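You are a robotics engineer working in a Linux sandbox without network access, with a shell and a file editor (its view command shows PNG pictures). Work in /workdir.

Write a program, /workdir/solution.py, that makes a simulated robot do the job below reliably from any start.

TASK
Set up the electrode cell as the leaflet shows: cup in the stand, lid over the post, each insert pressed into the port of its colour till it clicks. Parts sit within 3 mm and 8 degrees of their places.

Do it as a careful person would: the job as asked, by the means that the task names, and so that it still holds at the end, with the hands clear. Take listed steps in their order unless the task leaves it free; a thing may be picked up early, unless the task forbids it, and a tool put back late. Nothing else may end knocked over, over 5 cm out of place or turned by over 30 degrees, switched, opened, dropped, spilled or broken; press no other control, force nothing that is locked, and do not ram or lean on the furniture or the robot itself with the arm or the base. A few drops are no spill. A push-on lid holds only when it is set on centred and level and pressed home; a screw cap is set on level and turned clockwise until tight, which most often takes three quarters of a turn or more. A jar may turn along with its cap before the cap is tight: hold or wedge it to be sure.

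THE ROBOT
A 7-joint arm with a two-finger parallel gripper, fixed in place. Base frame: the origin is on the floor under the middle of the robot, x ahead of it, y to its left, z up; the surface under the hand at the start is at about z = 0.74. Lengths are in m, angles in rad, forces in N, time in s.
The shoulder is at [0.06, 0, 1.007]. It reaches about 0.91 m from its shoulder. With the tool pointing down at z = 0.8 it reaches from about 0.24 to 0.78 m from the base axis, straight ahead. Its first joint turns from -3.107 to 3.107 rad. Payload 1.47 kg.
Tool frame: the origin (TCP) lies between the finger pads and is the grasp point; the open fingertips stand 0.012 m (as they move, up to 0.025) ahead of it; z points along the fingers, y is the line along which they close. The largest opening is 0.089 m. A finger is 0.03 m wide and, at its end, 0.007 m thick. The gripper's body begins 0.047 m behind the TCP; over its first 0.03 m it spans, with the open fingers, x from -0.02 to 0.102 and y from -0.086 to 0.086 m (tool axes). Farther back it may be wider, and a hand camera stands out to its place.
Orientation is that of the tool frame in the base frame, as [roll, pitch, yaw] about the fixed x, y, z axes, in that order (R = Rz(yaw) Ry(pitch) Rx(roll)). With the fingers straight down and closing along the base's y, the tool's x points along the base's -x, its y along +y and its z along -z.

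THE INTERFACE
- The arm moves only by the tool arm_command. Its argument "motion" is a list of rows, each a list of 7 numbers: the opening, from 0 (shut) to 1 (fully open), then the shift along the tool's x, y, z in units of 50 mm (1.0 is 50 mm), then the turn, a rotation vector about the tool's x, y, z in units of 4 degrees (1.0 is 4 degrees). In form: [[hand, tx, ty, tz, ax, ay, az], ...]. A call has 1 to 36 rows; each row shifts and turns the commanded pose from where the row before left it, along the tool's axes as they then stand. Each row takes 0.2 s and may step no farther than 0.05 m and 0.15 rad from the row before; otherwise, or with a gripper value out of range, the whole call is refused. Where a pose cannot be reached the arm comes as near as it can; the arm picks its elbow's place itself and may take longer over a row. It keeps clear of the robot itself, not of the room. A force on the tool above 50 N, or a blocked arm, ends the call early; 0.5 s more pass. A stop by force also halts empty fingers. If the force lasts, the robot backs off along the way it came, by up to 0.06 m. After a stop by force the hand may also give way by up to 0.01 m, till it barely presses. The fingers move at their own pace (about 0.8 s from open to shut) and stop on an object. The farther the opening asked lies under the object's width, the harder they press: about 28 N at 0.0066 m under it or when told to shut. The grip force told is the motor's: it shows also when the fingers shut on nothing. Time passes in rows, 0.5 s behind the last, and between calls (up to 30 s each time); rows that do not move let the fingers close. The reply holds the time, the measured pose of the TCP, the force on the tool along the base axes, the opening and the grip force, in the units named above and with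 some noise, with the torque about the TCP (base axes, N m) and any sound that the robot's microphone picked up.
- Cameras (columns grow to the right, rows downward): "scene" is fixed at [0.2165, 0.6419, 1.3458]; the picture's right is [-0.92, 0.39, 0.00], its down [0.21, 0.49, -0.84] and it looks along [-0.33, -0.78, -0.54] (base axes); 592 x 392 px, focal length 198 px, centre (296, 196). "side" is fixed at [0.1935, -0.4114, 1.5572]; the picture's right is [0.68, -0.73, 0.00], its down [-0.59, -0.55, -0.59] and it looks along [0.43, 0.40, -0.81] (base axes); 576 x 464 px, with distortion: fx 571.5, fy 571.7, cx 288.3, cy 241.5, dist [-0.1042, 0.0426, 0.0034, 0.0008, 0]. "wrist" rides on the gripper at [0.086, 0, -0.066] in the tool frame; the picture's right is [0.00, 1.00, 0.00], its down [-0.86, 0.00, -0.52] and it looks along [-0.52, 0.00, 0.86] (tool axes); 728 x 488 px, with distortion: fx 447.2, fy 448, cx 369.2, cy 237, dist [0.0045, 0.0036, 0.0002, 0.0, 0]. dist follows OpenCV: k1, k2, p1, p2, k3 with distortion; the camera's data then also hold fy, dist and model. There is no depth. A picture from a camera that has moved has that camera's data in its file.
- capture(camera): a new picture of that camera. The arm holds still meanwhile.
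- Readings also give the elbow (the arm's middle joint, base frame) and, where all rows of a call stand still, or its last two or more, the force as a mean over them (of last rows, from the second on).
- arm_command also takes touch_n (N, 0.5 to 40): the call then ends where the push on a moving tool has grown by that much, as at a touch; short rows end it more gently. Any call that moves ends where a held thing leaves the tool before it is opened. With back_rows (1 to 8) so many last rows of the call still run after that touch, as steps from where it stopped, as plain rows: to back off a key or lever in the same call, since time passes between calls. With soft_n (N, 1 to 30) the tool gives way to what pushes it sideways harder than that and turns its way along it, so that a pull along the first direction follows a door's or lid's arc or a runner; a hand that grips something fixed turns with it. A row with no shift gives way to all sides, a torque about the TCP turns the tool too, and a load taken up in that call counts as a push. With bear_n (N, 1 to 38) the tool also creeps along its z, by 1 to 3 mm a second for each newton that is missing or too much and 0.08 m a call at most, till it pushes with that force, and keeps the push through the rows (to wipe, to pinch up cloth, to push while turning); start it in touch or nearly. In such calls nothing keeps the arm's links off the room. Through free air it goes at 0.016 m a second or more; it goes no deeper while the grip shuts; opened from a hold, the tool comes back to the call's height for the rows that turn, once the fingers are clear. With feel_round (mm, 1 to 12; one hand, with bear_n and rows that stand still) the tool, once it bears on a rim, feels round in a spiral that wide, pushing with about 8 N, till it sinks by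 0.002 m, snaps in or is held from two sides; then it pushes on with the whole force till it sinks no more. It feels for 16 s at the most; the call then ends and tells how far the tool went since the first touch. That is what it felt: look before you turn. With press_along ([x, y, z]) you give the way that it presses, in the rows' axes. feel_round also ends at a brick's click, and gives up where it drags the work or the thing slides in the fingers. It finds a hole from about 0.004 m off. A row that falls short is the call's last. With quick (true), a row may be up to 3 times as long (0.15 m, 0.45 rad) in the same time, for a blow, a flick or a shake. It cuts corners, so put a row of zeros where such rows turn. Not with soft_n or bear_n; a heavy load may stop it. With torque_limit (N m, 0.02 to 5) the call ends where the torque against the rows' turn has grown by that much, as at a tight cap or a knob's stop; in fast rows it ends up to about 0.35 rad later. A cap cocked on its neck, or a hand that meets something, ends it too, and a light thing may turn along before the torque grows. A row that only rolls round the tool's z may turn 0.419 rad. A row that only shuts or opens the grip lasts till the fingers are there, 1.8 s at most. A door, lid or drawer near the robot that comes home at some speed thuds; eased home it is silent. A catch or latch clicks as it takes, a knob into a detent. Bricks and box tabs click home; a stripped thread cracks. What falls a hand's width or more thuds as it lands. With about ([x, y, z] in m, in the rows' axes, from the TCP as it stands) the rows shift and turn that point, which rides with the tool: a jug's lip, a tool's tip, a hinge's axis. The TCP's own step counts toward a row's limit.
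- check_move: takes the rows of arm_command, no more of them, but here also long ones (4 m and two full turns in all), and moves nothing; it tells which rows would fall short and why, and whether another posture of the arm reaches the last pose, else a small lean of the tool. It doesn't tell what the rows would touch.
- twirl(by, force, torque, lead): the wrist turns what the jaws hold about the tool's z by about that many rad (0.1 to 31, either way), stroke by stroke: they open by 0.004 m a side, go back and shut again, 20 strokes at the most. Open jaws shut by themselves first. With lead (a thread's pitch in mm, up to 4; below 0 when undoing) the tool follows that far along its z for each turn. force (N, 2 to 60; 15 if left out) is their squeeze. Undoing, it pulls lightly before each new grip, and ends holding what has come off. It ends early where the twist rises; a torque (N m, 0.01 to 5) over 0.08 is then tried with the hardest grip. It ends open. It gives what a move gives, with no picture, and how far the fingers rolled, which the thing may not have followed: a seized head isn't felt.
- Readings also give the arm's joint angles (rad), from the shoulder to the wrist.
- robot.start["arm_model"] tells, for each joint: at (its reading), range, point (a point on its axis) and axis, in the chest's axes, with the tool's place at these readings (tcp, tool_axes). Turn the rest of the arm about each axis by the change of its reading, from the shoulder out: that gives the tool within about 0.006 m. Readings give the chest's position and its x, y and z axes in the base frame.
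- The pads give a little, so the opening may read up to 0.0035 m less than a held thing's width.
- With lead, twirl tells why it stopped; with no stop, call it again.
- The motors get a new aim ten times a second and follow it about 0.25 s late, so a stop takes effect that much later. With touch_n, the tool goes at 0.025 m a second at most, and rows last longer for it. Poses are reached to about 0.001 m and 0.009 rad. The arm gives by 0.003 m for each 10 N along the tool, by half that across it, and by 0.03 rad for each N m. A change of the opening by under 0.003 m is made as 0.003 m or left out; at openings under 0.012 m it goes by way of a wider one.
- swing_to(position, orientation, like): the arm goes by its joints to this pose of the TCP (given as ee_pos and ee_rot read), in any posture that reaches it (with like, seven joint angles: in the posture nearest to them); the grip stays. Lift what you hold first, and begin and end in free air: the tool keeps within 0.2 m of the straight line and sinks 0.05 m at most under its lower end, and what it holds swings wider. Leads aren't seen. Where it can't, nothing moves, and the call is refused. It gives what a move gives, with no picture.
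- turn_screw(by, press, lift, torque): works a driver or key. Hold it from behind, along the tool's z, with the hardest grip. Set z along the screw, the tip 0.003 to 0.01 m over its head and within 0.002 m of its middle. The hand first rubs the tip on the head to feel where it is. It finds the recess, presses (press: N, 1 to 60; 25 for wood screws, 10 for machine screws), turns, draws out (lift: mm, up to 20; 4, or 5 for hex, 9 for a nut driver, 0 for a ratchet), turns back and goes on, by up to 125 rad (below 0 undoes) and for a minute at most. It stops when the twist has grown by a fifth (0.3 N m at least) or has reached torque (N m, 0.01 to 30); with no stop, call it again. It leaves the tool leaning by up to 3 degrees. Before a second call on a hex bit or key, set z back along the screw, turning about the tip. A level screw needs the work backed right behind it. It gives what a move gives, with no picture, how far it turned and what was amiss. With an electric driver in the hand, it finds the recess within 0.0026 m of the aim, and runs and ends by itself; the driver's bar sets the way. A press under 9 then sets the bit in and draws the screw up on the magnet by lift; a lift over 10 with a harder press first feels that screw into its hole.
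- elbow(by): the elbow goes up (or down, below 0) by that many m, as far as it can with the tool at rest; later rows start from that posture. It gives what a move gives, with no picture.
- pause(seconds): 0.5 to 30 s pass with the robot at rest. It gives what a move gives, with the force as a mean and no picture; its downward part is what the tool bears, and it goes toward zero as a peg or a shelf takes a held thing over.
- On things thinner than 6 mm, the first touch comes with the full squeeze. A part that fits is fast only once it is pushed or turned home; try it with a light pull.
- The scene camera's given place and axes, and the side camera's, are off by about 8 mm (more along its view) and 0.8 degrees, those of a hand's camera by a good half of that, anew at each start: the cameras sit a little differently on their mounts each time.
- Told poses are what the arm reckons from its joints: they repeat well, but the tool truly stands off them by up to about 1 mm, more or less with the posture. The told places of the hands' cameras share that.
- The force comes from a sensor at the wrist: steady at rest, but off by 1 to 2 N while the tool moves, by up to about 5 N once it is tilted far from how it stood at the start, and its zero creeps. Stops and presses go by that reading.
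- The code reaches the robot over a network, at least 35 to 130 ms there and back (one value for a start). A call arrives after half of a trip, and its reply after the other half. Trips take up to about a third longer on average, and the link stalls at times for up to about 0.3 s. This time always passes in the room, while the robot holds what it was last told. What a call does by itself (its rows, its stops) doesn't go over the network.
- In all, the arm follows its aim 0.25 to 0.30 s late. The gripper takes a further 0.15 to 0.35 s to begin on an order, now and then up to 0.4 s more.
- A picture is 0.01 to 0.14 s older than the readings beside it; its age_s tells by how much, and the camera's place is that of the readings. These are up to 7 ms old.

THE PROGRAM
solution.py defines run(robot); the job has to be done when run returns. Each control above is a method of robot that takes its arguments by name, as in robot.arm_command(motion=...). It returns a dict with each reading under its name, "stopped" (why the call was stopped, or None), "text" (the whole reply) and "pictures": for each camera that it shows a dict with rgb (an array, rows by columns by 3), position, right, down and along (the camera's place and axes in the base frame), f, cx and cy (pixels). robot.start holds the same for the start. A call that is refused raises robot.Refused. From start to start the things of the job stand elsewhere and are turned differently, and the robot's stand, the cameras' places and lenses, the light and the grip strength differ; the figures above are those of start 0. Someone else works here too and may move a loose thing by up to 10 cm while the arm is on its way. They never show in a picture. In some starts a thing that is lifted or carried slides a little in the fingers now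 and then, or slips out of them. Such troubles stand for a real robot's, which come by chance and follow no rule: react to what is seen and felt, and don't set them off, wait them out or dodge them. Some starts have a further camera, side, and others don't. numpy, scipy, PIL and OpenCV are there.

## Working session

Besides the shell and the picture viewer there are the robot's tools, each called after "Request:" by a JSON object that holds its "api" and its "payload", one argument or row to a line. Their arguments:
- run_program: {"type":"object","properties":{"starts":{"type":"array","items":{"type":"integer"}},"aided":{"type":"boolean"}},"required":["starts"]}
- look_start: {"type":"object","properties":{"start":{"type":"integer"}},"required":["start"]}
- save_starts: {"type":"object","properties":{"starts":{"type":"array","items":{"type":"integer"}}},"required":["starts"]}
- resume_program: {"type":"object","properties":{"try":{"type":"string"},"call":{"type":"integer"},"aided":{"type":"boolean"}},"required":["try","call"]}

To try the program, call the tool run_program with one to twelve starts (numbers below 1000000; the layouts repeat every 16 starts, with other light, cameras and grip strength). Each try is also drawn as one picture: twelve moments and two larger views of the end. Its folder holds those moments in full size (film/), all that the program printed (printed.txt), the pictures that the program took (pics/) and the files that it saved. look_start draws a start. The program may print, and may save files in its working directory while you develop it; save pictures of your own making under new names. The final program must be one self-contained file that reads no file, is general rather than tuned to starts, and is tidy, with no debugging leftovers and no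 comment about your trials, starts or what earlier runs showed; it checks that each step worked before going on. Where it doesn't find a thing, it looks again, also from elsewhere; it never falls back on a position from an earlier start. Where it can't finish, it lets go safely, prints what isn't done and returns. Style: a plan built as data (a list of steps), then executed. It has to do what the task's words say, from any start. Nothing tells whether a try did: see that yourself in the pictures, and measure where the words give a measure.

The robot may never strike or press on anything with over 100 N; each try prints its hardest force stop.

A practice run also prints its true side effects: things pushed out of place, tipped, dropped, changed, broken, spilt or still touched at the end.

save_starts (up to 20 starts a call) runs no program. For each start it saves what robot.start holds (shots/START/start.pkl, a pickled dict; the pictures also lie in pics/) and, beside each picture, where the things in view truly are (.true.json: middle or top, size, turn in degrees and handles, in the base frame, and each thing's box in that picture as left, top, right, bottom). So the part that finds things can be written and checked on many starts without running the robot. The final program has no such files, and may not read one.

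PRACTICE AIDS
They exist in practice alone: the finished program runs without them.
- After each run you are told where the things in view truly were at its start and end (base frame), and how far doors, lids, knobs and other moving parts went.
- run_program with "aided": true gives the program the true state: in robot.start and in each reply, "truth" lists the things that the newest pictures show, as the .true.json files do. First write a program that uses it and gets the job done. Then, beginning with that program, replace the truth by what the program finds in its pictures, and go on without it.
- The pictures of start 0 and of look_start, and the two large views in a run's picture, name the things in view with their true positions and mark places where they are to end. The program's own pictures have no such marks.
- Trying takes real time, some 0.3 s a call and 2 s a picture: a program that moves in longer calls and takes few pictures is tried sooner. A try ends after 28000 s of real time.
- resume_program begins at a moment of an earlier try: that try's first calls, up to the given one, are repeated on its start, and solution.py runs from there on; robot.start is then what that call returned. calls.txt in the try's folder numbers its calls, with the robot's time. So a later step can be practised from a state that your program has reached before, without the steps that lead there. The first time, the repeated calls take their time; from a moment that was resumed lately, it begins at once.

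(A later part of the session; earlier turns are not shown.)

Request:
{"api": "run_program", "payload": {
  "starts": [32,33,38,44],
  "aided": true
}}

```text
start 32: the program ran to its end; ended at 223 s after 107 calls; force stops 0; side effects: none; picture: runs/012_start32/film.png
truly, at the start (base frame, m): cell stand middle [0.562, -0.027, 0.797], turned 176.0 degrees; glass cell cup middle [0.573, 0.269, 0.783], turned 103.0 degrees; cell lid middle [0.598, 0.128, 0.757], turned -105.0 degrees; port stopper middle [0.583, -0.34, 0.816], turned -98.0 degrees; gas inlet tube middle [0.588, -0.304, 0.803], turned -98.0 degrees; counter electrode middle [0.593, -0.269, 0.812], turned -98.0 degrees; reference electrode middle [0.598, -0.233, 0.819], turned -98.0 degrees; working electrode middle [0.602, -0.197, 0.827], turned -98.0 degrees; cell parts board middle [0.61, 0.218, 0.744], turned -79.0 degrees
truly, at the end (base frame, m): cell stand middle [0.562, -0.027, 0.797], turned 176.0 degrees; glass cell cup middle [0.672, 0.092, 0.767], turned 62.0 degrees; cell lid middle [0.598, 0.128, 0.757], turned -105.0 degrees; port stopper middle [0.583, -0.34, 0.816], turned -98.0 degrees; gas inlet tube middle [0.588, -0.304, 0.803], turned -98.0 degrees; counter electrode middle [0.593, -0.269, 0.812], turned -98.0 degrees; reference electrode middle [0.598, -0.233, 0.819], turned -98.0 degrees; working electrode middle [0.602, -0.197, 0.827], turned -98.0 degrees; cell leaflet middle [0.844, 0.031, 0.873], turned -86.0 degrees; electrode holder middle [0.593, -0.269, 0.778], turned -98.0 degrees; blue scrub top middle [0.847, -0.382, 0.788], its own corners (two of the hem, then the upper outer ends) [[0.753, -0.391, 0.747], [0.857, -0.363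, 0.746], [0.766, -0.512, 0.756], [0.778, -0.323, 0.745]], the middle of its top edge [0.957, -0.415, 0.749], 12% lying open; laundry basket middle [0.855, -0.405, 0.785], turned -90.0 degrees
#47 cup in the stand: the hand was stopped on its way: practice drop
#70 cup in the stand: something is in the hand's way
#74 cup in the stand: something is in the hand's way
#90 cup in the stand: something is in the hand's way
#95 cup in the stand: something is in the hand's way
#107 cup in the stand: something is in the hand's way
#107 not done: cup in the stand; lid over the post; black insert in its port; black insert clicked home

start 33: the program ran to its end; ended at 344 s after 162 calls; force stops 0; side effects: none; picture: runs/012_start33/film.png
truly, at the start (base frame, m): cell stand middle [0.611, 0.097, 0.797], turned -114.0 degrees; glass cell cup middle [0.516, 0.414, 0.781], turned -31.0 degrees; cell lid middle [0.521, 0.249, 0.757], turned -29.0 degrees; port stopper middle [0.579, -0.233, 0.816], turned -96.0 degrees; gas inlet tube middle [0.583, -0.197, 0.803], turned -96.0 degrees; counter electrode middle [0.587, -0.162, 0.812], turned -96.0 degrees; reference electrode middle [0.591, -0.126, 0.819], turned -96.0 degrees; working electrode middle [0.595, -0.09, 0.827], turned -96.0 degrees; cell parts board middle [0.544, 0.31, 0.744], turned -73.0 degrees; electrode holder middle [0.587, -0.162, 0.778], turned -96.0 degrees; cell leaflet middle [0.816, 0.146, 0.873], turned -89.0 degrees
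truly, at the end (base frame, m): cell stand middle [0.611, 0.097, 0.797], turned -114.0 degrees; glass cell cup middle [0.376, 0.187, 0.767], turned 0.0 degrees; cell lid middle [0.499, 0.252, 0.757], turned -50.0 degrees; port stopper middle [0.579, -0.233, 0.816], turned -96.0 degrees; gas inlet tube middle [0.583, -0.197, 0.803], turned -96.0 degrees; counter electrode middle [0.587, -0.162, 0.812], turned -96.0 degrees; reference electrode middle [0.591, -0.126, 0.819], turned -96.0 degrees; working electrode middle [0.595, -0.09, 0.827], turned -96.0 degrees; cell leaflet middle [0.846, 0.148, 0.873], turned -84.0 degrees; cell parts board middle [0.544, 0.31, 0.744], turned -73.0 degrees
#48 cup in the stand: the hand was stopped on its way: practice drop
#110 cup in the stand: something is in the hand's way
#114 cup in the stand: something is in the hand's way
#147 cup in the stand: something is in the hand's way
#151 cup in the stand: something is in the hand's way
#162 cup in the stand: something is in the hand's way
#162 not done: cup in the stand; lid over the post; black insert in its port; black insert clicked home

start 38: the program ran to its end; ended at 173 s after 81 calls; force stops 0; side effects: none; picture: runs/012_start38/film.png
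truly, at the start (base frame, m): cell stand middle [0.616, 0.096, 0.797], turned -156.0 degrees; glass cell cup middle [0.621, 0.368, 0.783], turned 9.0 degrees; cell lid middle [0.61, 0.249, 0.757], turned -93.0 degrees; port stopper middle [0.651, -0.232, 0.816], turned -98.0 degrees; gas inlet tube middle [0.656, -0.196, 0.803], turned -98.0 degrees; counter electrode middle [0.661, -0.161, 0.812], turned -98.0 degrees; reference electrode middle [0.666, -0.125, 0.819], turned -98.0 degrees; working electrode middle [0.672, -0.09, 0.827], turned -98.0 degrees; electrode holder middle [0.661, -0.161, 0.778], turned -98.0 degrees
truly, at the end (base frame, m): cell stand middle [0.553, 0.088, 0.797], turned -155.0 degrees; glass cell cup middle [0.633, 0.339, 0.776], turned -17.0 degrees; cell lid middle [0.61, 0.249, 0.757], turned -93.0 degrees; port stopper middle [0.609, -0.217, 0.747], turned 84.0 degrees; gas inlet tube middle [0.693, -0.17, 0.803], turned -96.0 degrees; counter electrode middle [0.699, -0.134, 0.812], turned 30.0 degrees; reference electrode middle [0.705, -0.099, 0.819], turned -2.0 degrees; working electrode middle [0.711, -0.064, 0.827], turned -5.0 degrees; electrode holder middle [0.699, -0.134, 0.778], turned -100.0 degrees; blue scrub top middle [0.897, -0.282, 0.788], its own corners (two of the hem, then the upper outer ends) [[0.803, -0.291, 0.747], [0.907, -0.263, 0.746], [0.816, -0.412, 0.756], [0.828, -0.223, 0.745]], the middle of its top edge [1.007, -0.315, 0.749], 12% lying open; laundry basket middle [0.905, -0.305, 0.785], turned -90.0 degrees; cell leaflet middle [0.839, 0.207, 0.873], turned -95.0 degrees
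#47 cup in the stand: the hand was stopped on its way: practice drop
#66 cup in the stand: something is in the hand's way
#70 cup in the stand: something is in the hand's way
#74 cup in the stand: something is in the hand's way
#78 cup in the stand: something is in the hand's way
#81 cup in the stand: something is in the hand's way
#81 not done: cup in the stand; lid over the post; black insert in its port; black insert clicked home

start 44: the program ran to its end; ended at 221 s after 113 calls; force stops 0; side effects: none; picture: runs/012_start44/film.png
truly, at the start (base frame, m): cell stand middle [0.739, 0.089, 0.797], turned -82.0 degrees; glass cell cup middle [0.718, 0.329, 0.783], turned 86.0 degrees; cell lid middle [0.724, 0.227, 0.757], turned -125.0 degrees; port stopper middle [0.704, -0.178, 0.816], turned -82.0 degrees; gas inlet tube middle [0.699, -0.142, 0.803], turned -82.0 degrees; counter electrode middle [0.693, -0.106, 0.812], turned -82.0 degrees; reference electrode middle [0.688, -0.071, 0.819], turned -82.0 degrees; working electrode middle [0.683, -0.035, 0.827], turned -82.0 degrees
truly, at the end (base frame, m): cell stand middle [0.739, 0.089, 0.797], turned -82.0 degrees; glass cell cup middle [0.702, 0.343, 0.775], turned 1.0 degrees; cell lid middle [0.724, 0.227, 0.757], turned -125.0 degrees; port stopper middle [0.704, -0.178, 0.816], turned -82.0 degrees; gas inlet tube middle [0.699, -0.142, 0.803], turned -82.0 degrees; counter electrode middle [0.693, -0.106, 0.812], turned -82.0 degrees; reference electrode middle [0.688, -0.071, 0.819], turned -82.0 degrees; working electrode middle [0.683, -0.035, 0.827], turned -82.0 degrees; electrode holder middle [0.693, -0.106, 0.778], turned -82.0 degrees; blue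 scrub top middle [0.947, -0.282, 0.788], its own corners (two of the hem, then the upper outer ends) [[0.853, -0.291, 0.747], [0.957, -0.263, 0.746], [0.866, -0.412, 0.756], [0.878, -0.223, 0.745]], the middle of its top edge [1.057, -0.315, 0.749], 12% lying open; cell leaflet middle [0.972, 0.114, 0.873], turned -88.0 degrees; laundry basket middle [0.955, -0.305, 0.785], turned -90.0 degrees
#49 cup in the stand: the hand was stopped on its way: practice drop
#98 cup in the stand: the hand was stopped on its way: out of reach
#100 cup in the stand: the hand was stopped on its way: out of reach
#102 cup in the stand: the hand was stopped on its way: out of reach
#106 cup in the stand: the hand did not get to its place
#112 cup in the stand: the hand was stopped on its way: out of reach
#112 not done: cup in the stand; lid over the post; black insert in its port; black insert clicked home
```

```bash
cd /workdir; export OMP_NUM_THREADS=1; for s in 32 33 38 44; do echo "== $s"; grep -v '^  \.' runs/012_start$s/notes.txt | awk -F'[# ]' '$2>46' | grep -v 'track\|None' | sed 's/approach ..cup..//; s/cup in the stand: //' | cut -c1-150 | head -$([ $s = 33 ] && echo 34 || echo 16); done
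```

```text
== 32
#47 >>> the hand was stopped on its way: practice drop
#59 search cup [703.4 76.9 768.3] h-27.4 z[0.888 -0.461] s0.59/128
#67 search cup [739.6 -79.4 773.9] h90.3 z[-0.004 1.000] s0.62/127
#67  (78.92 -187.14 -227.45) 99.015 [739.7 -114.4 781.0] h90.3 z[0.000 -0.000] (0.035 1.40 1.08) 0.000
#70 >>> something is in the hand's way
#74 >>> something is in the hand's way
#86 search cup [750.1 31.3 765.8] h92.4 z[-0.041 0.999] s0.56/129
#86  (50.73 113.49 -233.09) 32.050 [751.5 -3.7 773.0] h-87.6 z[-0.000 0.000] (0.033 -1.62 1.08) 0.000
#90 >>> something is in the hand's way
#95 >>> something is in the hand's way
#104 search cup [779.1 -104.1 759.3] h93.1 z[-0.055 0.998] s0.57/127
#104  (71.30 -169.34 -237.05) 90.465 [778.5 -139.1 771.5] h93.1 z[0.149 0.008] (0.028 1.29 0.93) 0.478
#107 >>> something is in the hand's way
#107 >>> not done: cup in the stand; lid over the post; black insert in its port; black insert clicked home
== 33
#47 DROP cup [0.5486, 0.306, 0.9435]
#48 >>> the hand was stopped on its way: practice drop
#52 search cup [665.6 319.0 762.3] h62.1 z[0.469 0.883] s0.66/127
#57 search cup [663.9 319.4 768.2] h63.5 z[0.447 0.895] s0.64/126
#57  (-0.86 -0.54 5.49) 1.370 [648.2 288.1 775.4] h-116.5 z[-0.000 -0.000] (0.07 -0.65 0.95) 0.000
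#66 set down cup True (0.74 0.10 0.80) (0.36 2.10 0.46)
#78 search cup [376.5 221.6 765.4] h90.0 z[-0.001 1.000] s0.55/129
#78  (36.40 63.74 -230.43) 117.279 [376.5 186.6 772.6] h90.0 z[0.000 0.000] (0.36 2.10 0.45) 0.000
#107 search cup [750.1 -60.5 766.5] h-89.2 z[0.014 -1.000] s0.64/127
#107  (38.84 19.53 -229.42) 158.506 [749.6 -25.5 773.7] h90.8 z[0.000 -0.000] (0.035 1.52 1.07) 0.000
#110 >>> something is in the hand's way
#114 >>> something is in the hand's way
#144 search cup [760.6 10.5 781.6] h92.5 z[-0.044 0.999] s0.61/127
#144  (47.27 24.05 -205.92) 44.822 [758.5 -21.2 798.3] h-86.2 z[0.218 -0.200] (0.08 -1.36 0.73) 3.681
#147 >>> something is in the hand's way
#151 >>> something is in the hand's way
#159 search cup [759.0 277.7 762.3] h96.2 z[-0.107 0.994] s0.56/129
#159  (44.37 241.11 -229.04) 86.275 [760.3 242.6 774.5] h96.2 z[0.149 0.016] (0.019 1.83 0.98) 0.751
#162 >>> something is in the hand's way
#162 >>> not done: cup in the stand; lid over the post; black insert in its port; black insert clicked home
== 38
#47 >>> the hand was stopped on its way: practice drop
#62 search cup [682.4 -96.5 757.3] h81.6 z[0.146 0.989] s0.60/127
#66 >>> something is in the hand's way
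#70 >>> something is in the hand's way
#74 >>> something is in the hand's way
#78 >>> something is in the hand's way
#81 >>> something is in the hand's way
#81 >>> not done: cup in the stand; lid over the post; black insert in its port; black insert clicked home
== 44
#48 DROP cup [0.7193, 0.2546, 0.9457]
#49 >>> the hand was stopped on its way: practice drop
#64 search cup [699.3 -89.6 782.4] h-81.7 z[0.145 -0.989] s0.55/129
#72 search cup [678.7 -69.9 774.2] h98.3 z[-0.145 0.989] s0.56/127
#72  (23.85 -21.86 -217.71) 75.656 [678.8 -105.3 790.6] h98.3 z[0.292 0.043] (0.16 1.00 0.42) 163.272
#82 search cup [703.8 -118.3 784.1] h98.5 z[-0.148 0.989] s0.55/127
#82  (39.39 -44.33 -207.48) 154.101 [706.0 -156.9 800.8] h97.2 z[0.176 0.238] (0.08 0.84 0.87) 22.991
#89 search cup [684.2 -107.9 775.9] h98.5 z[-0.148 0.989] s0.57/127
#89  (27.63 -36.31 -216.53) 77.644 [686.4 -146.5 792.6] h97.2 z[0.176 0.238] (0.10 0.81 0.80) 63.764
#96 search cup [707.8 -141.9 780.8] h-81.5 z[0.148 -0.989] s0.55/127
#96  (66.53 -10.58 -211.56) 82.925 [706.6 -110.3 797.4] h99.8 z[-0.238 0.176] (-0.001 1.20 1.42) 129.662
#98 >>> the hand was stopped on its way: out of reach
#100 >>> the hand was stopped on its way: out of reach
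#102 >>> the hand was stopped on its way: out of reach
#106 >>> the hand did not get to its place
#112 >>> the hand was stopped on its way: out of reach
```

```bash
cd /workdir; wc -l src/*.py solution.py; cat src/1_geometry.py; cat dev/build.sh; ls runs | tail -20
```

```text
   178 src/1_geometry.py
   457 src/2_vision.py
   191 src/3_arm.py
   690 src/4_job.py
    65 src/9_dev.py
  1591 solution.py
  3172 total
"""Sets up the electrode cell: cup in the stand, lid over the post, five inserts in their ports.

All seeing is done with the wrist camera: outlines of the known parts are fitted to the edges
in its pictures. Poses are 4x4 matrices in the base frame; lengths are in m.
"""
import copy
import itertools
from collections import namedtuple
from contextlib import suppress
from functools import partial

import cv2
import numpy as np
from scipy.spatial.transform import Rotation

# ---------------------------------------------------------------- the parts

BENCH_Z = 0.74
BOARD_HEIGHT = 0.008

# Stand: origin in the middle of the ring's floor, y toward the post.
PLATE_HALF, PLATE_SHIFT, PLATE_HEIGHT = 0.0593, 0.005, 0.022
RING_OUTER, RING_INNER, RING_HEIGHT = 0.0348, 0.02825, 0.0201
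POST_OFFSET, POST_RADIUS, POST_HEIGHT = 0.043, 0.0038, 0.092

# Cup: origin in the middle of the rim.
CUP_RADIUS, CUP_WALL, CUP_BORE, CUP_HEIGHT = 0.0276, 0.0268, 0.0249, 0.070

# Lid: origin on the top face amid the ports, y toward the hole for the post.
LID_RADIUS, TAB_RADIUS, LID_HEIGHT, LID_FLANGE = 0.029, 0.011, 0.019, 0.0118
PORT_CIRCLE, PORT_RADIUS, POST_HOLE = 0.0155, 0.0083, 0.0046

# Inserts: origin under the head, where it rests on the rack or the lid.
HEAD_RADIUS = 0.0064
RACK_HEIGHT = 0.0755
Insert = namedtuple("Insert", "head stem stem_radius pin port_angle port_bore hue")
INSERTS = {
    "black": Insert(0.016, 0.0153, 0.0040, 0.000, 270, 0.0056, None),
    "yellow": Insert(0.030, 0.064, 0.0025, 0.009, 342, 0.0042, 50),
    "red": Insert(0.044, 0.060, 0.00295, 0.009, 198, 0.0046, 0),
    "blue": Insert(0.058, 0.060, 0.00295, 0.009, 54, 0.0046, 224),
    "green": Insert(0.072, 0.060, 0.0031, 0.009, 126, 0.0048, 135),
}
COLOURS = [name for name, part in INSERTS.items() if part.hue is not None]

# ---------------------------------------------------------------- geometry

X, Y, UP = np.eye(3)


class Trouble(Exception):
    """A step did not go as it should."""


class OutOfReach(Trouble):
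    """The arm did not get to a pose."""


def unit(v):
    return v / (np.linalg.norm(v, axis=-1, keepdims=True) + 1e-12)


def wrap(angle):
    return (angle + np.pi) % (2 * np.pi) - np.pi


def turn(vector):
    return cv2.Rodrigues(np.asarray(vector, float))[0]


def turn_vector(rotation):
    return Rotation.from_matrix(rotation).as_rotvec()


def turn_onto(a, b):
    """The least rotation that takes direction a to direction b."""
    axis = np.cross(a, b)
    return turn(unit(axis) * np.arctan2(np.linalg.norm(axis), a @ b))


def pose(place=(0, 0, 0), rotation=None):
    out = np.eye(4)
    out[:3, 3] = place
    if rotation is not None:
        out[:3, :3] = rotation
    return out


def inverse(frame):
    return pose(-frame[:3, 3] @ frame[:3, :3], frame[:3, :3].T)


def carry(frame, points):
    return np.asarray(points) @ frame[:3, :3].T + frame[:3, 3]


def shifted(frame, by):
    return pose(frame[:3, 3] + by, frame[:3, :3])


def nudged(frame, change):
    """The frame shifted by change[:3] and turned about its origin by change[3:]."""
    return pose(frame[:3, 3] + change[:3], turn(change[3:]) @ frame[:3, :3])


def halfway(a, b):
    return nudged(a, np.concatenate([(b - a)[:3, 3], turn_vector(b[:3, :3] @ a[:3, :3].T)]) / 2)


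def distance(a, b):
    return float(np.linalg.norm(a[:3, 3] - b[:3, 3]))


def angle_between(a, b):
    return float(np.linalg.norm(turn_vector(a[:3, :3].T @ b[:3, :3])))


def tilt(frame):
    return float(np.arccos(np.clip(frame[2, 2], -1, 1)))


def heading(frame):
    """The turn about the vertical, read from the frame's y axis."""
    return float(np.arctan2(-frame[0, 1], frame[1, 1]))


def spun(angle):
    return pose(rotation=turn(angle * UP))


def turned_about(frame, point, vector):
    """The frame turned about a point, by a rotation vector."""
    return pose(point, turn(vector)) @ shifted(frame, -np.asarray(point))


def spoke(angle):
    angle = np.asarray(angle, float)
    return np.stack([np.cos(angle), np.sin(angle), np.zeros_like(angle)], -1)


def box(xs, ys, zs):
    return np.array(list(itertools.product(xs, ys, zs)))


def rod(radius, low, high, centre=(0, 0, 0)):
    """Points on a cylinder along z."""
    rim = radius * spoke(np.linspace(0, 2 * np.pi, 8 + int(600 * radius), endpoint=False)) + centre
    return np.vstack([rim + z * UP for z in np.linspace(low, high, 2 + int((high - low) / 0.012))])


def port(colour):
    return pose(PORT_CIRCLE * spoke(np.radians(INSERTS[colour].port_angle)))


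def lying(name):
    """The pose of a fallen part over the level z = 0: on its side, top toward x, or the lid on its top."""
    if name == "lid":
        return pose(rotation=np.column_stack([-Y, -X, -UP]))
    return pose((CUP_RADIUS if name == "cup" else HEAD_RADIUS) * UP, turn(np.pi / 2 * Y))


def has_fallen(frame):
    return tilt(frame) > 0.8


def fingertip(opening):
    """How far the fingertips stand ahead of the TCP; they swing on 55 mm links."""
    return np.sqrt(0.055 ** 2 - (opening / 2 - 0.009) ** 2) - 0.030


def finger_boxes(opening):
    """The fingers' pads, backs and knuckles as boxes in the tool frame: (x, y, z) ranges."""
    tip, inner = fingertip(opening), opening / 2
    parts = [(0.0155, 0.007, tip - 0.014, tip), (0.0155, 0.012, tip - 0.040, tip - 0.014),
             (0.0185, 0.024, tip - 0.060, tip - 0.036)]
    return [((-half, half), tuple(sorted((side * inner, side * (inner + thick)))), (back, front))
            for side in (-1, 1) for half, thick, back, front in parts]

cd /workdir; cat src/[1-9]_*.py > solution.py; python3 -m py_compile solution.py
010_start102
010_start103
010_start104
010_start105
010_start106
010_start107
010_start108
010_start109
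010_start110
010_start117
011_start32
011_start33
011_start34
011_start35
011_start36
011_start38
012_start32
012_start33
012_start38
012_start44
```

```bash
cd /workdir; cat src/2_vision.py
```

```text
# ---------------------------------------------------------------- pictures

class Mount:
    """Where the wrist camera sits in the tool frame: first as told, then as calibrated."""

    def __init__(self, picture, tool):
        left, _, right = np.linalg.svd(np.column_stack([picture[k] for k in ("right", "down", "along")]))
        self.seat = inverse(tool) @ pose(picture["position"], left @ right)


class View:
    """One wrist picture with its camera model and a mask of the pixels that nothing hides."""

    def __init__(self, picture, mount, tool, opening):
        rgb = picture["rgb"].astype(np.float32)
        grey = np.median(rgb[: rgb.shape[0] * 2 // 3: 4, ::4].reshape(-1, 3), axis=0)
        self.image = cv2.GaussianBlur(rgb * (grey.mean() / np.maximum(grey, 1)).astype(np.float32), (0, 0), 0.7)
        self.focal = np.array([picture["f"], picture.get("fy", picture["f"])])
        self.centre = np.array([picture["cx"], picture["cy"]]) - 0.5
        self.lens = np.array(picture.get("dist", np.zeros(5)), float)
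        self.mount, self.tool, self.brightness = mount, tool, grey.mean()
        self.clear = np.zeros(rgb.shape[:2], np.uint8)
        self.clear[3:-3, 3:-3] = 1
        for ranges in finger_boxes(opening):
            self.hide(carry(tool, box(*ranges)))

    @property
    def camera(self):
        return self.tool @ self.mount.seat

    def project(self, points, camera=None):
        q = carry(inverse(self.camera if camera is None else camera), points)
        depth = np.maximum(q[..., 2], 0.01)
        x, y = np.clip(q[..., 0] / depth, -3, 3), np.clip(q[..., 1] / depth, -3, 3)
        k1, k2, p1, p2, k3 = self.lens
        r2 = x * x + y * y
        gain = 1 + r2 * (k1 + r2 * (k2 + r2 * k3))
        bent = np.stack([x * gain + 2 * p1 * x * y + p2 * (r2 + 2 * x * x),
                         y * gain + 2 * p2 * x * y + p1 * (r2 + 2 * y * y)], -1)
        return bent * self.focal + self.centre

    def on_plane(self, pixels, z):
        """Where the rays of these pixels meet the level plane at height z."""
        flat = (np.asarray(pixels, float).reshape(-1, 1, 2) - self.centre) / self.focal
        flat = cv2.undistortPoints(flat, np.eye(3), self.lens).reshape(-1, 2)
        rays = np.column_stack([flat, np.ones(len(flat))]) @ self.camera[:3, :3].T
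        eye = self.camera[:3, 3]
        return eye + rays * ((z - eye[2]) / np.minimum(rays[:, 2:], -0.05))

    def scale_at(self, point):
        """Pixels per metre at this point."""
        return self.focal[0] / max(carry(inverse(self.camera), point)[2], 0.01)

    def hide(self, points):
        """Marks the outline of this convex body as hiding what lies behind it."""
        hull = cv2.convexHull(np.round(self.project(points)).astype(np.int32))
        cv2.fillConvexPoly(self.clear, hull, 0)
        cv2.polylines(self.clear, [hull], True, 0, 3)

    def behind(self, bodies):
        """The same picture without what these convex bodies hide."""
        view = copy.copy(self)
        view.clear = self.clear.copy()
        for points in bodies:
            view.hide(points)
        return view

    def sees(self, pixels):
        height, width = self.clear.shape
        return self.clear[np.clip(np.round(pixels[..., 1]), 0, height - 1).astype(int),
                          np.clip(np.round(pixels[..., 0]), 0, width - 1).astype(int)] > 0

    def sample(self, pixels):
        return cv2.remap(self.image, pixels.astype(np.float32), None, cv2.INTER_CUBIC,
                         borderMode=cv2.BORDER_REPLICATE)

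    def plan(self, z, cell):
        """The picture's brightness redrawn from straight above at height z, with each cell's place."""
        height, width = self.clear.shape
        corners = self.on_plane(box((0, width), (0, height), (0,))[:, :2], z)
        eye = self.camera[:3, 3]
        low, high = np.maximum(corners.min(0), eye - 0.55), np.minimum(corners.max(0), eye + 0.55)
        xs, ys = np.meshgrid(np.arange(low[0], high[0], cell), np.arange(low[1], high[1], cell))
        places = np.dstack([xs, ys, np.full_like(xs, z)])
        pixels = self.project(places)
        return self.sample(pixels).mean(2), self.sees(pixels), places

    def blobs(self, colour, shade=0.55):
        """The pixels of each patch of an insert's colour; black is what is under this share of the usual brightness."""
        hue, saturation, value = cv2.split(cv2.cvtColor(self.image, cv2.COLOR_RGB2HSV))
        if colour == "black":
            around = cv2.morphologyEx(value, cv2.MORPH_CLOSE, np.ones((45, 45), np.uint8))
            mask = (value < np.maximum(shade * self.brightness, 0.38 * around)) & (saturation * value < 25)
            mask = cv2.morphologyEx(mask.astype(np.uint8), cv2.MORPH_CLOSE, np.ones((7, 7), np.uint8)) > 0
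        else:
            off = np.abs((hue - INSERTS[colour].hue + 180) % 360 - 180)
            spread = {"yellow": 14, "red": 20, "blue": 14, "green": 35}[colour]
            mask = (off < spread) & (saturation > (0.33 if colour == "yellow" else 0.2)) & (saturation * value > 18)
        count, labels, stats, _ = cv2.connectedComponentsWithStats((mask & (self.clear > 0)).astype(np.uint8))
        return [np.argwhere(labels[top:top + rows, left:left + columns] == i)[:, ::-1] + (left, top)
                for i, (left, top, columns, rows, area) in enumerate(stats) if i and area >= 25]


# ---------------------------------------------------------------- outlines
# An outline gives, for an eye in the part's frame, rows of: a point on a visible edge, the
# direction across the edge, the direction along it, and how the colour changes across it.

BRIGHTER, DARKER, EITHER = np.ones(3), -np.ones(3), np.zeros(3)


def edge(points, across, along, change):
    return np.hstack(np.broadcast_arrays(points, across, along, change))


def circle(centre, radius, change, count=36, arc=(0, 360)):
    out = spoke(np.radians(arc[0] + (np.arange(count) + 0.5) / count * (arc[1] - arc[0])))
    return edge(centre + radius * out, out, np.cross(UP, out), change)


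def segment(start, end, across, change, count):
    points = np.linspace(start, end, count)
    return edge(points, across, unit(points[-1] - points[0]), change)


def facing(rows, eye):
    """How squarely each edge's wall faces the eye, from -1 to 1."""
    return (unit(eye - rows[:, :3]) * rows[:, 3:6]).sum(1)


def flanks(centre, radius, low, high, eye, change, count):
    """The two side edges of a cylinder along z."""
    toward = (eye - centre)[:2]
    half = np.arccos(min(radius / (np.linalg.norm(toward) + 1e-9), 1.0))
    outs = spoke(np.arctan2(toward[1], toward[0]) + np.array([half, -half]))
    rows = np.vstack([segment(centre + radius * out + low * UP, centre + radius * out + high * UP, out, change, count)
                      for out in outs])
    return rows if np.linalg.norm(toward) > 3 * radius else rows[:0]


def crossing(rows, eye, z):
    """How far from the z axis the line of sight of each edge point passes height z."""
    rays = rows[:, :3] - eye
    return np.linalg.norm((eye + rays * ((z - eye[2]) / rays[:, 2:3]))[:, :2], axis=1)


def lid_outline(eye, filled=()):
    slant = np.degrees(np.arcsin((LID_RADIUS - TAB_RADIUS) / POST_OFFSET))
    face = -LID_FLANGE * UP * (eye[2] < 0)
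    tab = face + POST_OFFSET * Y
    rows = [circle(face, LID_RADIUS, DARKER, 60, (180 - slant, 360 + slant)),
            circle(tab, TAB_RADIUS, DARKER, 18, (slant, 180 - slant))]
    for out in spoke(np.radians([slant, 180 - slant])):
        rows.append(segment(face + LID_RADIUS * out, tab + TAB_RADIUS * out, out, DARKER, 14))
    if eye[2] < 0:
        rows += [circle(face + port(colour)[:3, 3], part.stem_radius + 0.0005, BRIGHTER, 16)
                 for colour, part in INSERTS.items()]
        return np.vstack(rows + [circle(tab, POST_HOLE, BRIGHTER, 16)])
    for colour, part in INSERTS.items():
        rows.append(circle(port(colour)[:3, 3], PORT_RADIUS, BRIGHTER))
        if colour not in filled:
            rows.append(circle(port(colour)[:3, 3], part.port_bore, DARKER, 12))
    return np.vstack(rows)


def cup_outline(eye):
    return np.vstack([circle(0 * UP, CUP_RADIUS, DARKER, 72), circle(0 * UP, CUP_BORE, BRIGHTER, 72)])


def stand_outline(eye, empty=True):
    top, foot = circle(RING_HEIGHT * UP, RING_OUTER, BRIGHTER, 60), circle(0 * UP, RING_OUTER, BRIGHTER, 60)
    rows = [top[facing(top, eye) < 0], foot[facing(foot, eye) > 0.05],
            flanks(POST_OFFSET * Y, POST_RADIUS, 0.03, POST_HEIGHT - 0.005, eye, EITHER, 12)]
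    for out in spoke(np.arange(4) * np.pi / 2):
        middle, half = PLATE_SHIFT * Y + PLATE_HALF * out - 0.001 * UP, 0.05 * np.cross(UP, out)
        rows.append(segment(middle - half, middle + half, out, DARKER, 30))
    if empty:
        lip = circle((RING_HEIGHT - 0.002) * UP, RING_INNER, DARKER, 60)
        floor = circle(0 * UP, RING_INNER, DARKER, 60)
        rows += [lip[crossing(lip, eye, 0) < RING_INNER - 0.002],
                 floor[crossing(floor, eye, RING_HEIGHT) < RING_INNER - 0.002]]
    return np.vstack(rows)


def paler(colour):
    """The change of colour on leaving an insert's head."""
    if INSERTS[colour].hue is None:
        return BRIGHTER
    rgb = cv2.cvtColor(np.float32([[[INSERTS[colour].hue, 1, 1]]]), cv2.COLOR_HSV2RGB)[0, 0]
    return rgb.mean() - rgb


def head_outline(colour, eye, flank_points=20):
    head, change = INSERTS[colour].head - 0.0005, paler(colour)
    foot, top = circle(0 * UP, HEAD_RADIUS, change), circle(head * UP, HEAD_RADIUS, change)
    sign = np.sign(eye[2] - head / 2)
    return np.vstack([flanks(0 * UP, HEAD_RADIUS, 0.001, head - 0.001, eye, change, flank_points),
                      foot[sign * facing(foot, eye) > 0.03], top[sign * facing(top, eye) < 0]])


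def insert_outline(colour, eye):
    part = INSERTS[colour]
    tip = circle((0.001 - part.stem) * UP, part.stem_radius, EITHER, 36)
    stem = flanks(0 * UP, part.stem_radius, 0.002 - part.stem, -0.008, eye, EITHER, 7)
    return np.vstack([head_outline(colour, eye, 7), stem, tip[facing(tip, eye) * (eye[2] + part.stem) > 0]])


def fallen_outline(name, eye):
    if name == "lid":
        return lid_outline(eye)
    if name == "cup":
        rim, bore = circle(0 * UP, CUP_RADIUS, DARKER, 40), circle(-0.002 * UP * (eye[2] < 0), CUP_BORE, BRIGHTER, 20)
        base = circle(-CUP_HEIGHT * UP, CUP_WALL, DARKER, 40)
        return np.vstack([rim, bore, base[facing(base, eye) * (eye[2] + CUP_HEIGHT) > 0],
                          flanks(0 * UP, CUP_WALL, 0.004 - CUP_HEIGHT, -0.006, eye, DARKER, 24)])
    part, change = INSERTS[name], EITHER if name in COLOURS else BRIGHTER
    head = head_outline(name, eye, 16)
    head = head[(head[:, 2] > 0.0005) | (np.abs(head[:, 1]) > part.stem_radius + 0.001)]
    rows = [head, flanks(0 * UP, part.stem_radius, -min(part.stem - 0.001, 0.04), -0.004, eye, change, 12)]
    if name not in COLOURS:
        tip = circle(-part.stem * UP, part.stem_radius, change, 24)
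        rows.append(tip[facing(tip, eye) * (eye[2] + part.stem) > 0])
    return np.vstack(rows)


# ---------------------------------------------------------------- fitting outlines to edges

def find_edges(view, outline, frame, reach):
    """Looks across each visible edge point, reach pixels each way, for the picture's own edge."""
    rows = outline(carry(inverse(frame), view.camera[:3, 3]))
    pixels = view.project(carry(frame, rows[:, :3]))
    visible = view.sees(pixels)
    rows, pixels = rows[visible], pixels[visible]
    if not len(rows):
        return np.zeros((0, 3)), np.zeros((0, 2)), np.zeros((0, 2)), np.zeros(0, bool)
    along = view.project(carry(frame, rows[:, :3] + 1e-4 * rows[:, 6:9])) - pixels
    across = view.project(carry(frame, rows[:, :3] + 1e-4 * rows[:, 3:6])) - pixels
    normal = unit(along[:, ::-1] * (1, -1))
    normal *= np.where((normal * across).sum(1, keepdims=True) < 0, -1, 1)
    steps = np.arange(-reach - 1, reach + 1.01, 0.5)
    profile = view.sample(pixels[:, None] + steps[:, None] * normal[:, None])
    slope, steps = profile[:, 2:] - profile[:, :-2], steps[1:-1]
    strength = np.linalg.norm(slope, axis=2) * ((slope * rows[:, None, 9:]).sum(2) >= 0)
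    before, here, after = strength[:, :-2], strength[:, 1:-1], strength[:, 2:]
    peaks = np.where((here >= before) & (here >= after), here, 0)
    best = np.argmax(np.sqrt(peaks) * np.exp(-0.5 * (steps[1:-1] / (1.3 * reach)) ** 2), axis=1)
    before, here, after, peak = (a[np.arange(len(rows)), best] for a in (before, here, after, peaks))
    offset = steps[1:-1][best] + 0.25 * np.clip((before - after) / np.minimum(before - 2 * here + after, -1e-6), -1, 1)
    return rows[:, :3], pixels + offset[:, None] * normal, normal, peak > 7


def robust_solve(misfit, start, spread, noise, rounds=4):
    """Gauss-Newton with Cauchy weights and a Gaussian prior about zero."""
    value = start.copy()
    for _ in range(rounds):
        errors = misfit(value)
        slopes = np.column_stack([(misfit(value + 1e-5 * step) - errors) / 1e-5 for step in np.eye(len(value))])
        weighted = slopes.T / (1 + (errors / noise) ** 2) / noise ** 2
        value -= np.linalg.solve(weighted @ slopes + np.diag(spread ** -2.0), weighted @ errors + value / spread ** 2)
    return value


FREE = np.array([0.02, 0.02, 0.02, 0.5, 0.5, 0.5])
UPRIGHT = np.array([0.02, 0.02, 0.002, 1e-4, 1e-4, 0.5])
ROUND = np.array([0.02, 0.02, 0.01, 0.3, 0.3, 1e-4])
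STANDING = np.array([0.01, 0.01, 0.0005, 0.003, 0.003, 1e-4])
HELD = np.array([0.0004, 0.0007, 0.0004, 0.005, 0.005, 1e-4])
LYING = np.array([0.002, 0.02, 0.02, 0.5, 1e-4, 1e-4])
SLID = np.array([0.002, 0.0007, 0.002, 0.005, 0.04, 1e-4])
MOUNT_SPREAD = np.array([0.008, 0.008, 0.008, 0.015, 0.015, 0.015])
Sighting = namedtuple("Sighting", "frame support count")


def fit(views, outline, guess, spread, reaches=(6, 3, 2), mount=None, slack=0.9):
    """Fits a part's pose to its edges; support is the share of its outline within slack pixels of one.

    spread tells how far the pose may stray from the guess, along and about the guess's own
    axes. With a mount given, the camera's place on the hand is fitted too.
    """
    spread = np.concatenate([spread, MOUNT_SPREAD]) if mount else np.asarray(spread, float)
    value, told = np.zeros(len(spread)), views[0].mount.seat

    def unpack(v):
        return guess @ nudged(np.eye(4), v[:6]), told @ nudged(np.eye(4), v[6:]) if mount else told

    def misfit(v):
        frame, seat = unpack(v)
        return np.concatenate([((view.project(carry(frame, points), view.tool @ seat) - pixels) * normal).sum(1)[ok]
                               for view, (points, pixels, normal, ok) in zip(views, edges)])

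    for reach in reaches:
        edges = [find_edges(view, outline, unpack(value)[0], reach) for view in views]
        value = robust_solve(misfit, value, spread, max(0.4, reach / 4))
        if mount:
            mount.seat = unpack(value)[1]
    count = sum(len(ok) for *_, ok in edges)
    return Sighting(unpack(value)[0], float((np.abs(misfit(value)) < slack).sum() / max(count, 1)), count)


# ---------------------------------------------------------------- finding the parts

def best_of(sightings, support, count):
    good = [s for s in sightings if s.support >= support and s.count >= count]
    return max(good, key=lambda s: s.support * np.sqrt(s.count), default=None)


def peaks_of(score, places, number, apart):
    """The places of the highest scores, at least apart cells from each other."""
    score, out = score.copy(), []
    for _ in range(number):
        _, _, _, (column, row) = cv2.minMaxLoc(score)
        out.append(places[row, column])
        cv2.circle(score, (column, row), apart, float(score.min()), -1)
    return out


def find_lid(view, z):
    """Finds the lid, top face about at height z, by the pattern of its coloured rings."""
    rings = []
    for colour in COLOURS:
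        for pixels in view.blobs(colour):
            places = view.on_plane(pixels, z)
            middle = (places.min(0) + places.max(0)) / 2
            if 0.5 < np.linalg.norm(places - middle, axis=1).max() / PORT_RADIUS < 1.8:
                rings.append((colour, middle))
    sightings = []
    for (first, a), (second, b) in itertools.combinations(rings, 2):
        side = port(second)[:3, 3] - port(first)[:3, 3]
        if first == second or not 0.65 < np.linalg.norm(b - a) / np.linalg.norm(side) < 1.45:
            continue
        if any(np.linalg.norm(s.frame[:3, 3] - a) < 0.03 and s.support > 0.7 for s in sightings):
            continue
        rotation = turn_onto(unit(side), unit(b - a))
        guess = pose((a + b) / 2 - rotation @ (port(first)[:3, 3] + side / 2), rotation)
        matched = [(port(c)[:3, 3], p) for c, p in rings if np.linalg.norm((guess @ port(c))[:3, 3] - p) < 0.009]
        if len(matched) < 3:
            continue
        points, pixels = np.array([m[0] for m in matched]), view.project(np.array([m[1] for m in matched]))
        change = robust_solve(lambda v: (view.project(carry(nudged(guess, v), points)) - pixels).ravel(),
                              np.zeros(6), np.array([0.02, 0.02, 0.01, 0.2, 0.2, 0.5]), 1.0, 8)
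        sightings.append(fit([view], lid_outline, nudged(guess, change), FREE, (5, 4, 3, 2)))
    return best_of([s for s in sightings if tilt(s.frame) < 0.6 and abs(s.frame[2, 3] - z) < 0.04], 0.6, 150)


def find_cup(view, z):
    """Finds the cup, rim about at height z, by its rim: a thin bright ring."""
    cell = 0.001
    grey, seen, places = view.plan(z, cell)
    ridge = cv2.morphologyEx(grey, cv2.MORPH_TOPHAT, cv2.getStructuringElement(cv2.MORPH_ELLIPSE, (7, 7)))
    ridge = np.minimum(ridge, 25) * seen
    rim, scores = (CUP_RADIUS + CUP_BORE) / 2 / cell * spoke(np.linspace(0, 2 * np.pi, 200)), []
    for stretch, way in [(0, X), *itertools.product((-0.14, 0.14), spoke(np.arange(4) * np.pi / 4))]:
        points = np.round(rim + stretch * np.outer(rim @ way, way) + 40).astype(int)
        ring = np.zeros((81, 81), np.float32)
        ring[points[:, 1], points[:, 0]] = 1
        kernel = (cv2.GaussianBlur(ring, (0, 0), 0.8) - cv2.GaussianBlur(ring, (0, 0), 5)) / ring.sum()
        scores.append(cv2.filter2D(ridge, -1, kernel))
    sightings = []
    for place in peaks_of(np.max(scores, axis=0), places, 3, 20):
        for slope in [0 * X, *(0.2 * spoke(np.arange(4) * np.pi / 2))]:
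            sightings.append(fit([view], cup_outline, pose(place, turn(slope)), ROUND, (6, 4, 3, 2)))
            if sightings[-1].support > 0.85:
                break
    return best_of([s for s in sightings if tilt(s.frame) < 0.6 and abs(s.frame[2, 3] - z) < 0.03], 0.7, 90)


def find_stand(view, floor, outline):
    """Finds the stand by its dark ring, then its turn by the plate and the post."""
    cell = 0.002
    grey, seen, places = view.plan(floor + RING_HEIGHT * 0.8, cell)
    grey = np.where(seen, grey, np.median(grey[seen]))
    radius = np.hypot(*np.mgrid[-28:29, -28:29]) * cell
    ring, around = (radius > RING_INNER) & (radius < RING_OUTER), (radius > 0.041) & (radius < 0.052)
    score = cv2.filter2D(grey, -1, (around / around.sum() - ring / ring.sum()).astype(np.float32))
    sightings = []
    for place in peaks_of(score, places, 3, 20):
        trials = [fit([view], outline, pose((*place[:2], floor), turn(angle * UP)), UPRIGHT, (8, 5))
                  for angle in np.arange(6) * np.pi / 12]
        square = max(trials, key=lambda s: s.support).frame
        trials = [fit([view], outline, square @ spun(angle), UPRIGHT, (9, 5, 3, 2)) for angle in np.arange(4) * np.pi / 2]
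        sightings.append(max(trials, key=lambda s: s.support))
    return best_of(sightings, 0.74, 140)


def find_standing(view, z, colour):
    """Finds an insert that stands upright with the foot of its head at height z."""
    sightings = []
    for pixels in view.blobs(colour):
        middle = view.on_plane(pixels.mean(0), z + INSERTS[colour].head / 2)[0]
        area = len(pixels) / view.scale_at(middle) ** 2
        if HEAD_RADIUS ** 2 < area < 3 * HEAD_RADIUS * (INSERTS[colour].head + 0.02):
            sightings.append(fit([view], partial(head_outline, colour), pose((*middle[:2], z)), STANDING, (8, 5, 3, 2)))
    return best_of(sightings, 0.75, 30)


def find_lying(view, floor, colour):
    """Guesses for an insert on its side: each patch of its colour and size, either way round."""
    part, guesses = INSERTS[colour], []
    length = part.head if colour in COLOURS else part.head + part.stem
    for pixels in view.blobs(colour) + ([] if colour in COLOURS else view.blobs(colour, 0.72)):
        places = view.on_plane(pixels, floor + HEAD_RADIUS)
        middle = places.mean(0)
        if 0.5 < len(pixels) / view.scale_at(middle) ** 2 / (2 * HEAD_RADIUS * length) < 1.8:
            along = np.linalg.svd(places - middle, full_matrices=False)[2][0]
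            for way in (along, -along):
                reach = (places - middle) @ way
                foot = middle + ((reach.max() + reach.min() + length) / 2 - part.head) * way
                guesses.append(shifted(spun(np.arctan2(way[1], way[0])), (*foot[:2], floor)))
    return guesses


def find_shape(view, floor, name):
    """Guesses for the fallen cup or lid: where the picture's edges match its outline from above."""
    cell, half = 0.002, 45
    grey, seen, places = view.plan(floor + (LID_FLANGE if name == "lid" else CUP_RADIUS), cell)
    slope = np.dstack(np.gradient(cv2.GaussianBlur(grey, (0, 0), 1))[::-1])
    slope *= (seen / (np.linalg.norm(slope, axis=2) + 5))[..., None]
    spots, scores = [spun(angle) for angle in np.arange(36) * np.pi / 18], []
    for spot in spots:
        frame = spot @ lying(name)
        rows = fallen_outline(name, carry(inverse(frame), UP))
        cells = np.round(carry(frame, rows[:, :3])[:, :2] / cell).astype(int) + half
        kernel = np.zeros((2 * half + 1, 2 * half + 1, 2), np.float32)
        np.add.at(kernel, (cells[:, 1], cells[:, 0]), (rows[:, 3:6] @ frame[:2, :3].T) * rows[:, 9:10])
        scores.append(sum(cv2.filter2D(slope[..., i], -1, kernel[..., i]) for i in range(2)))
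    peaks = peaks_of(np.max(scores, axis=0), np.dstack([places, np.argmax(scores, axis=0)]), 5, 12)
    guesses = [shifted(spots[int(best)], (x, y, floor)) for x, y, _, best in peaks]
    if name != "cup":
        return guesses
    ends = (np.eye(4), pose(-CUP_HEIGHT * X) @ spun(np.pi))
    return [guess @ pose(along * X) @ end for guess in guesses for along in (-0.01, 0, 0.01) for end in ends]


def find_fallen(view, floor, name):
    """All sightings of a part that lies on its side or, the lid, on its top, about at the height floor."""
    spread, least = {"lid": (FREE, 0.8), "cup": (LYING, 0.55), "black": (LYING, 0.86)}.get(name, (LYING, 0.78))
    guesses = (find_lying if name in INSERTS else find_shape)(view, floor, name)
    sightings = [fit([view], partial(fallen_outline, name), guess @ lying(name), spread, (7, 5, 3, 2), slack=1.5)
                 for guess in guesses]
    return [s for s in sightings if s.support > least and s.count > 60 and abs(s.frame[2, 3] - floor) < 0.05]


def calibrate(views, lids):
    """Fits the camera's place on the hand so that all these views show one and the same lid."""
    mount, marks = views[0].mount, np.array([port(colour)[:3, 3] for colour in INSERTS] + [POST_OFFSET * Y])
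    pixels = [view.project(carry(lid, marks)) for view, lid in zip(views, lids)]

    def misfit(v):
        points, seat = carry(nudged(lids[-1], v[:6]), marks), mount.seat @ nudged(np.eye(4), v[6:])
        return np.concatenate([(view.project(points, view.tool @ seat) - seen).ravel()
                               for view, seen in zip(views, pixels)])

    value = np.zeros(12)
    for noise in (20, 5, 1):
        value = robust_solve(misfit, value, np.concatenate([FREE, MOUNT_SPREAD]), noise)
    mount.seat = mount.seat @ nudged(np.eye(4), value[6:])
    return fit(views, lid_outline, nudged(lids[-1], value[:6]), FREE, (3, 2), mount)
```

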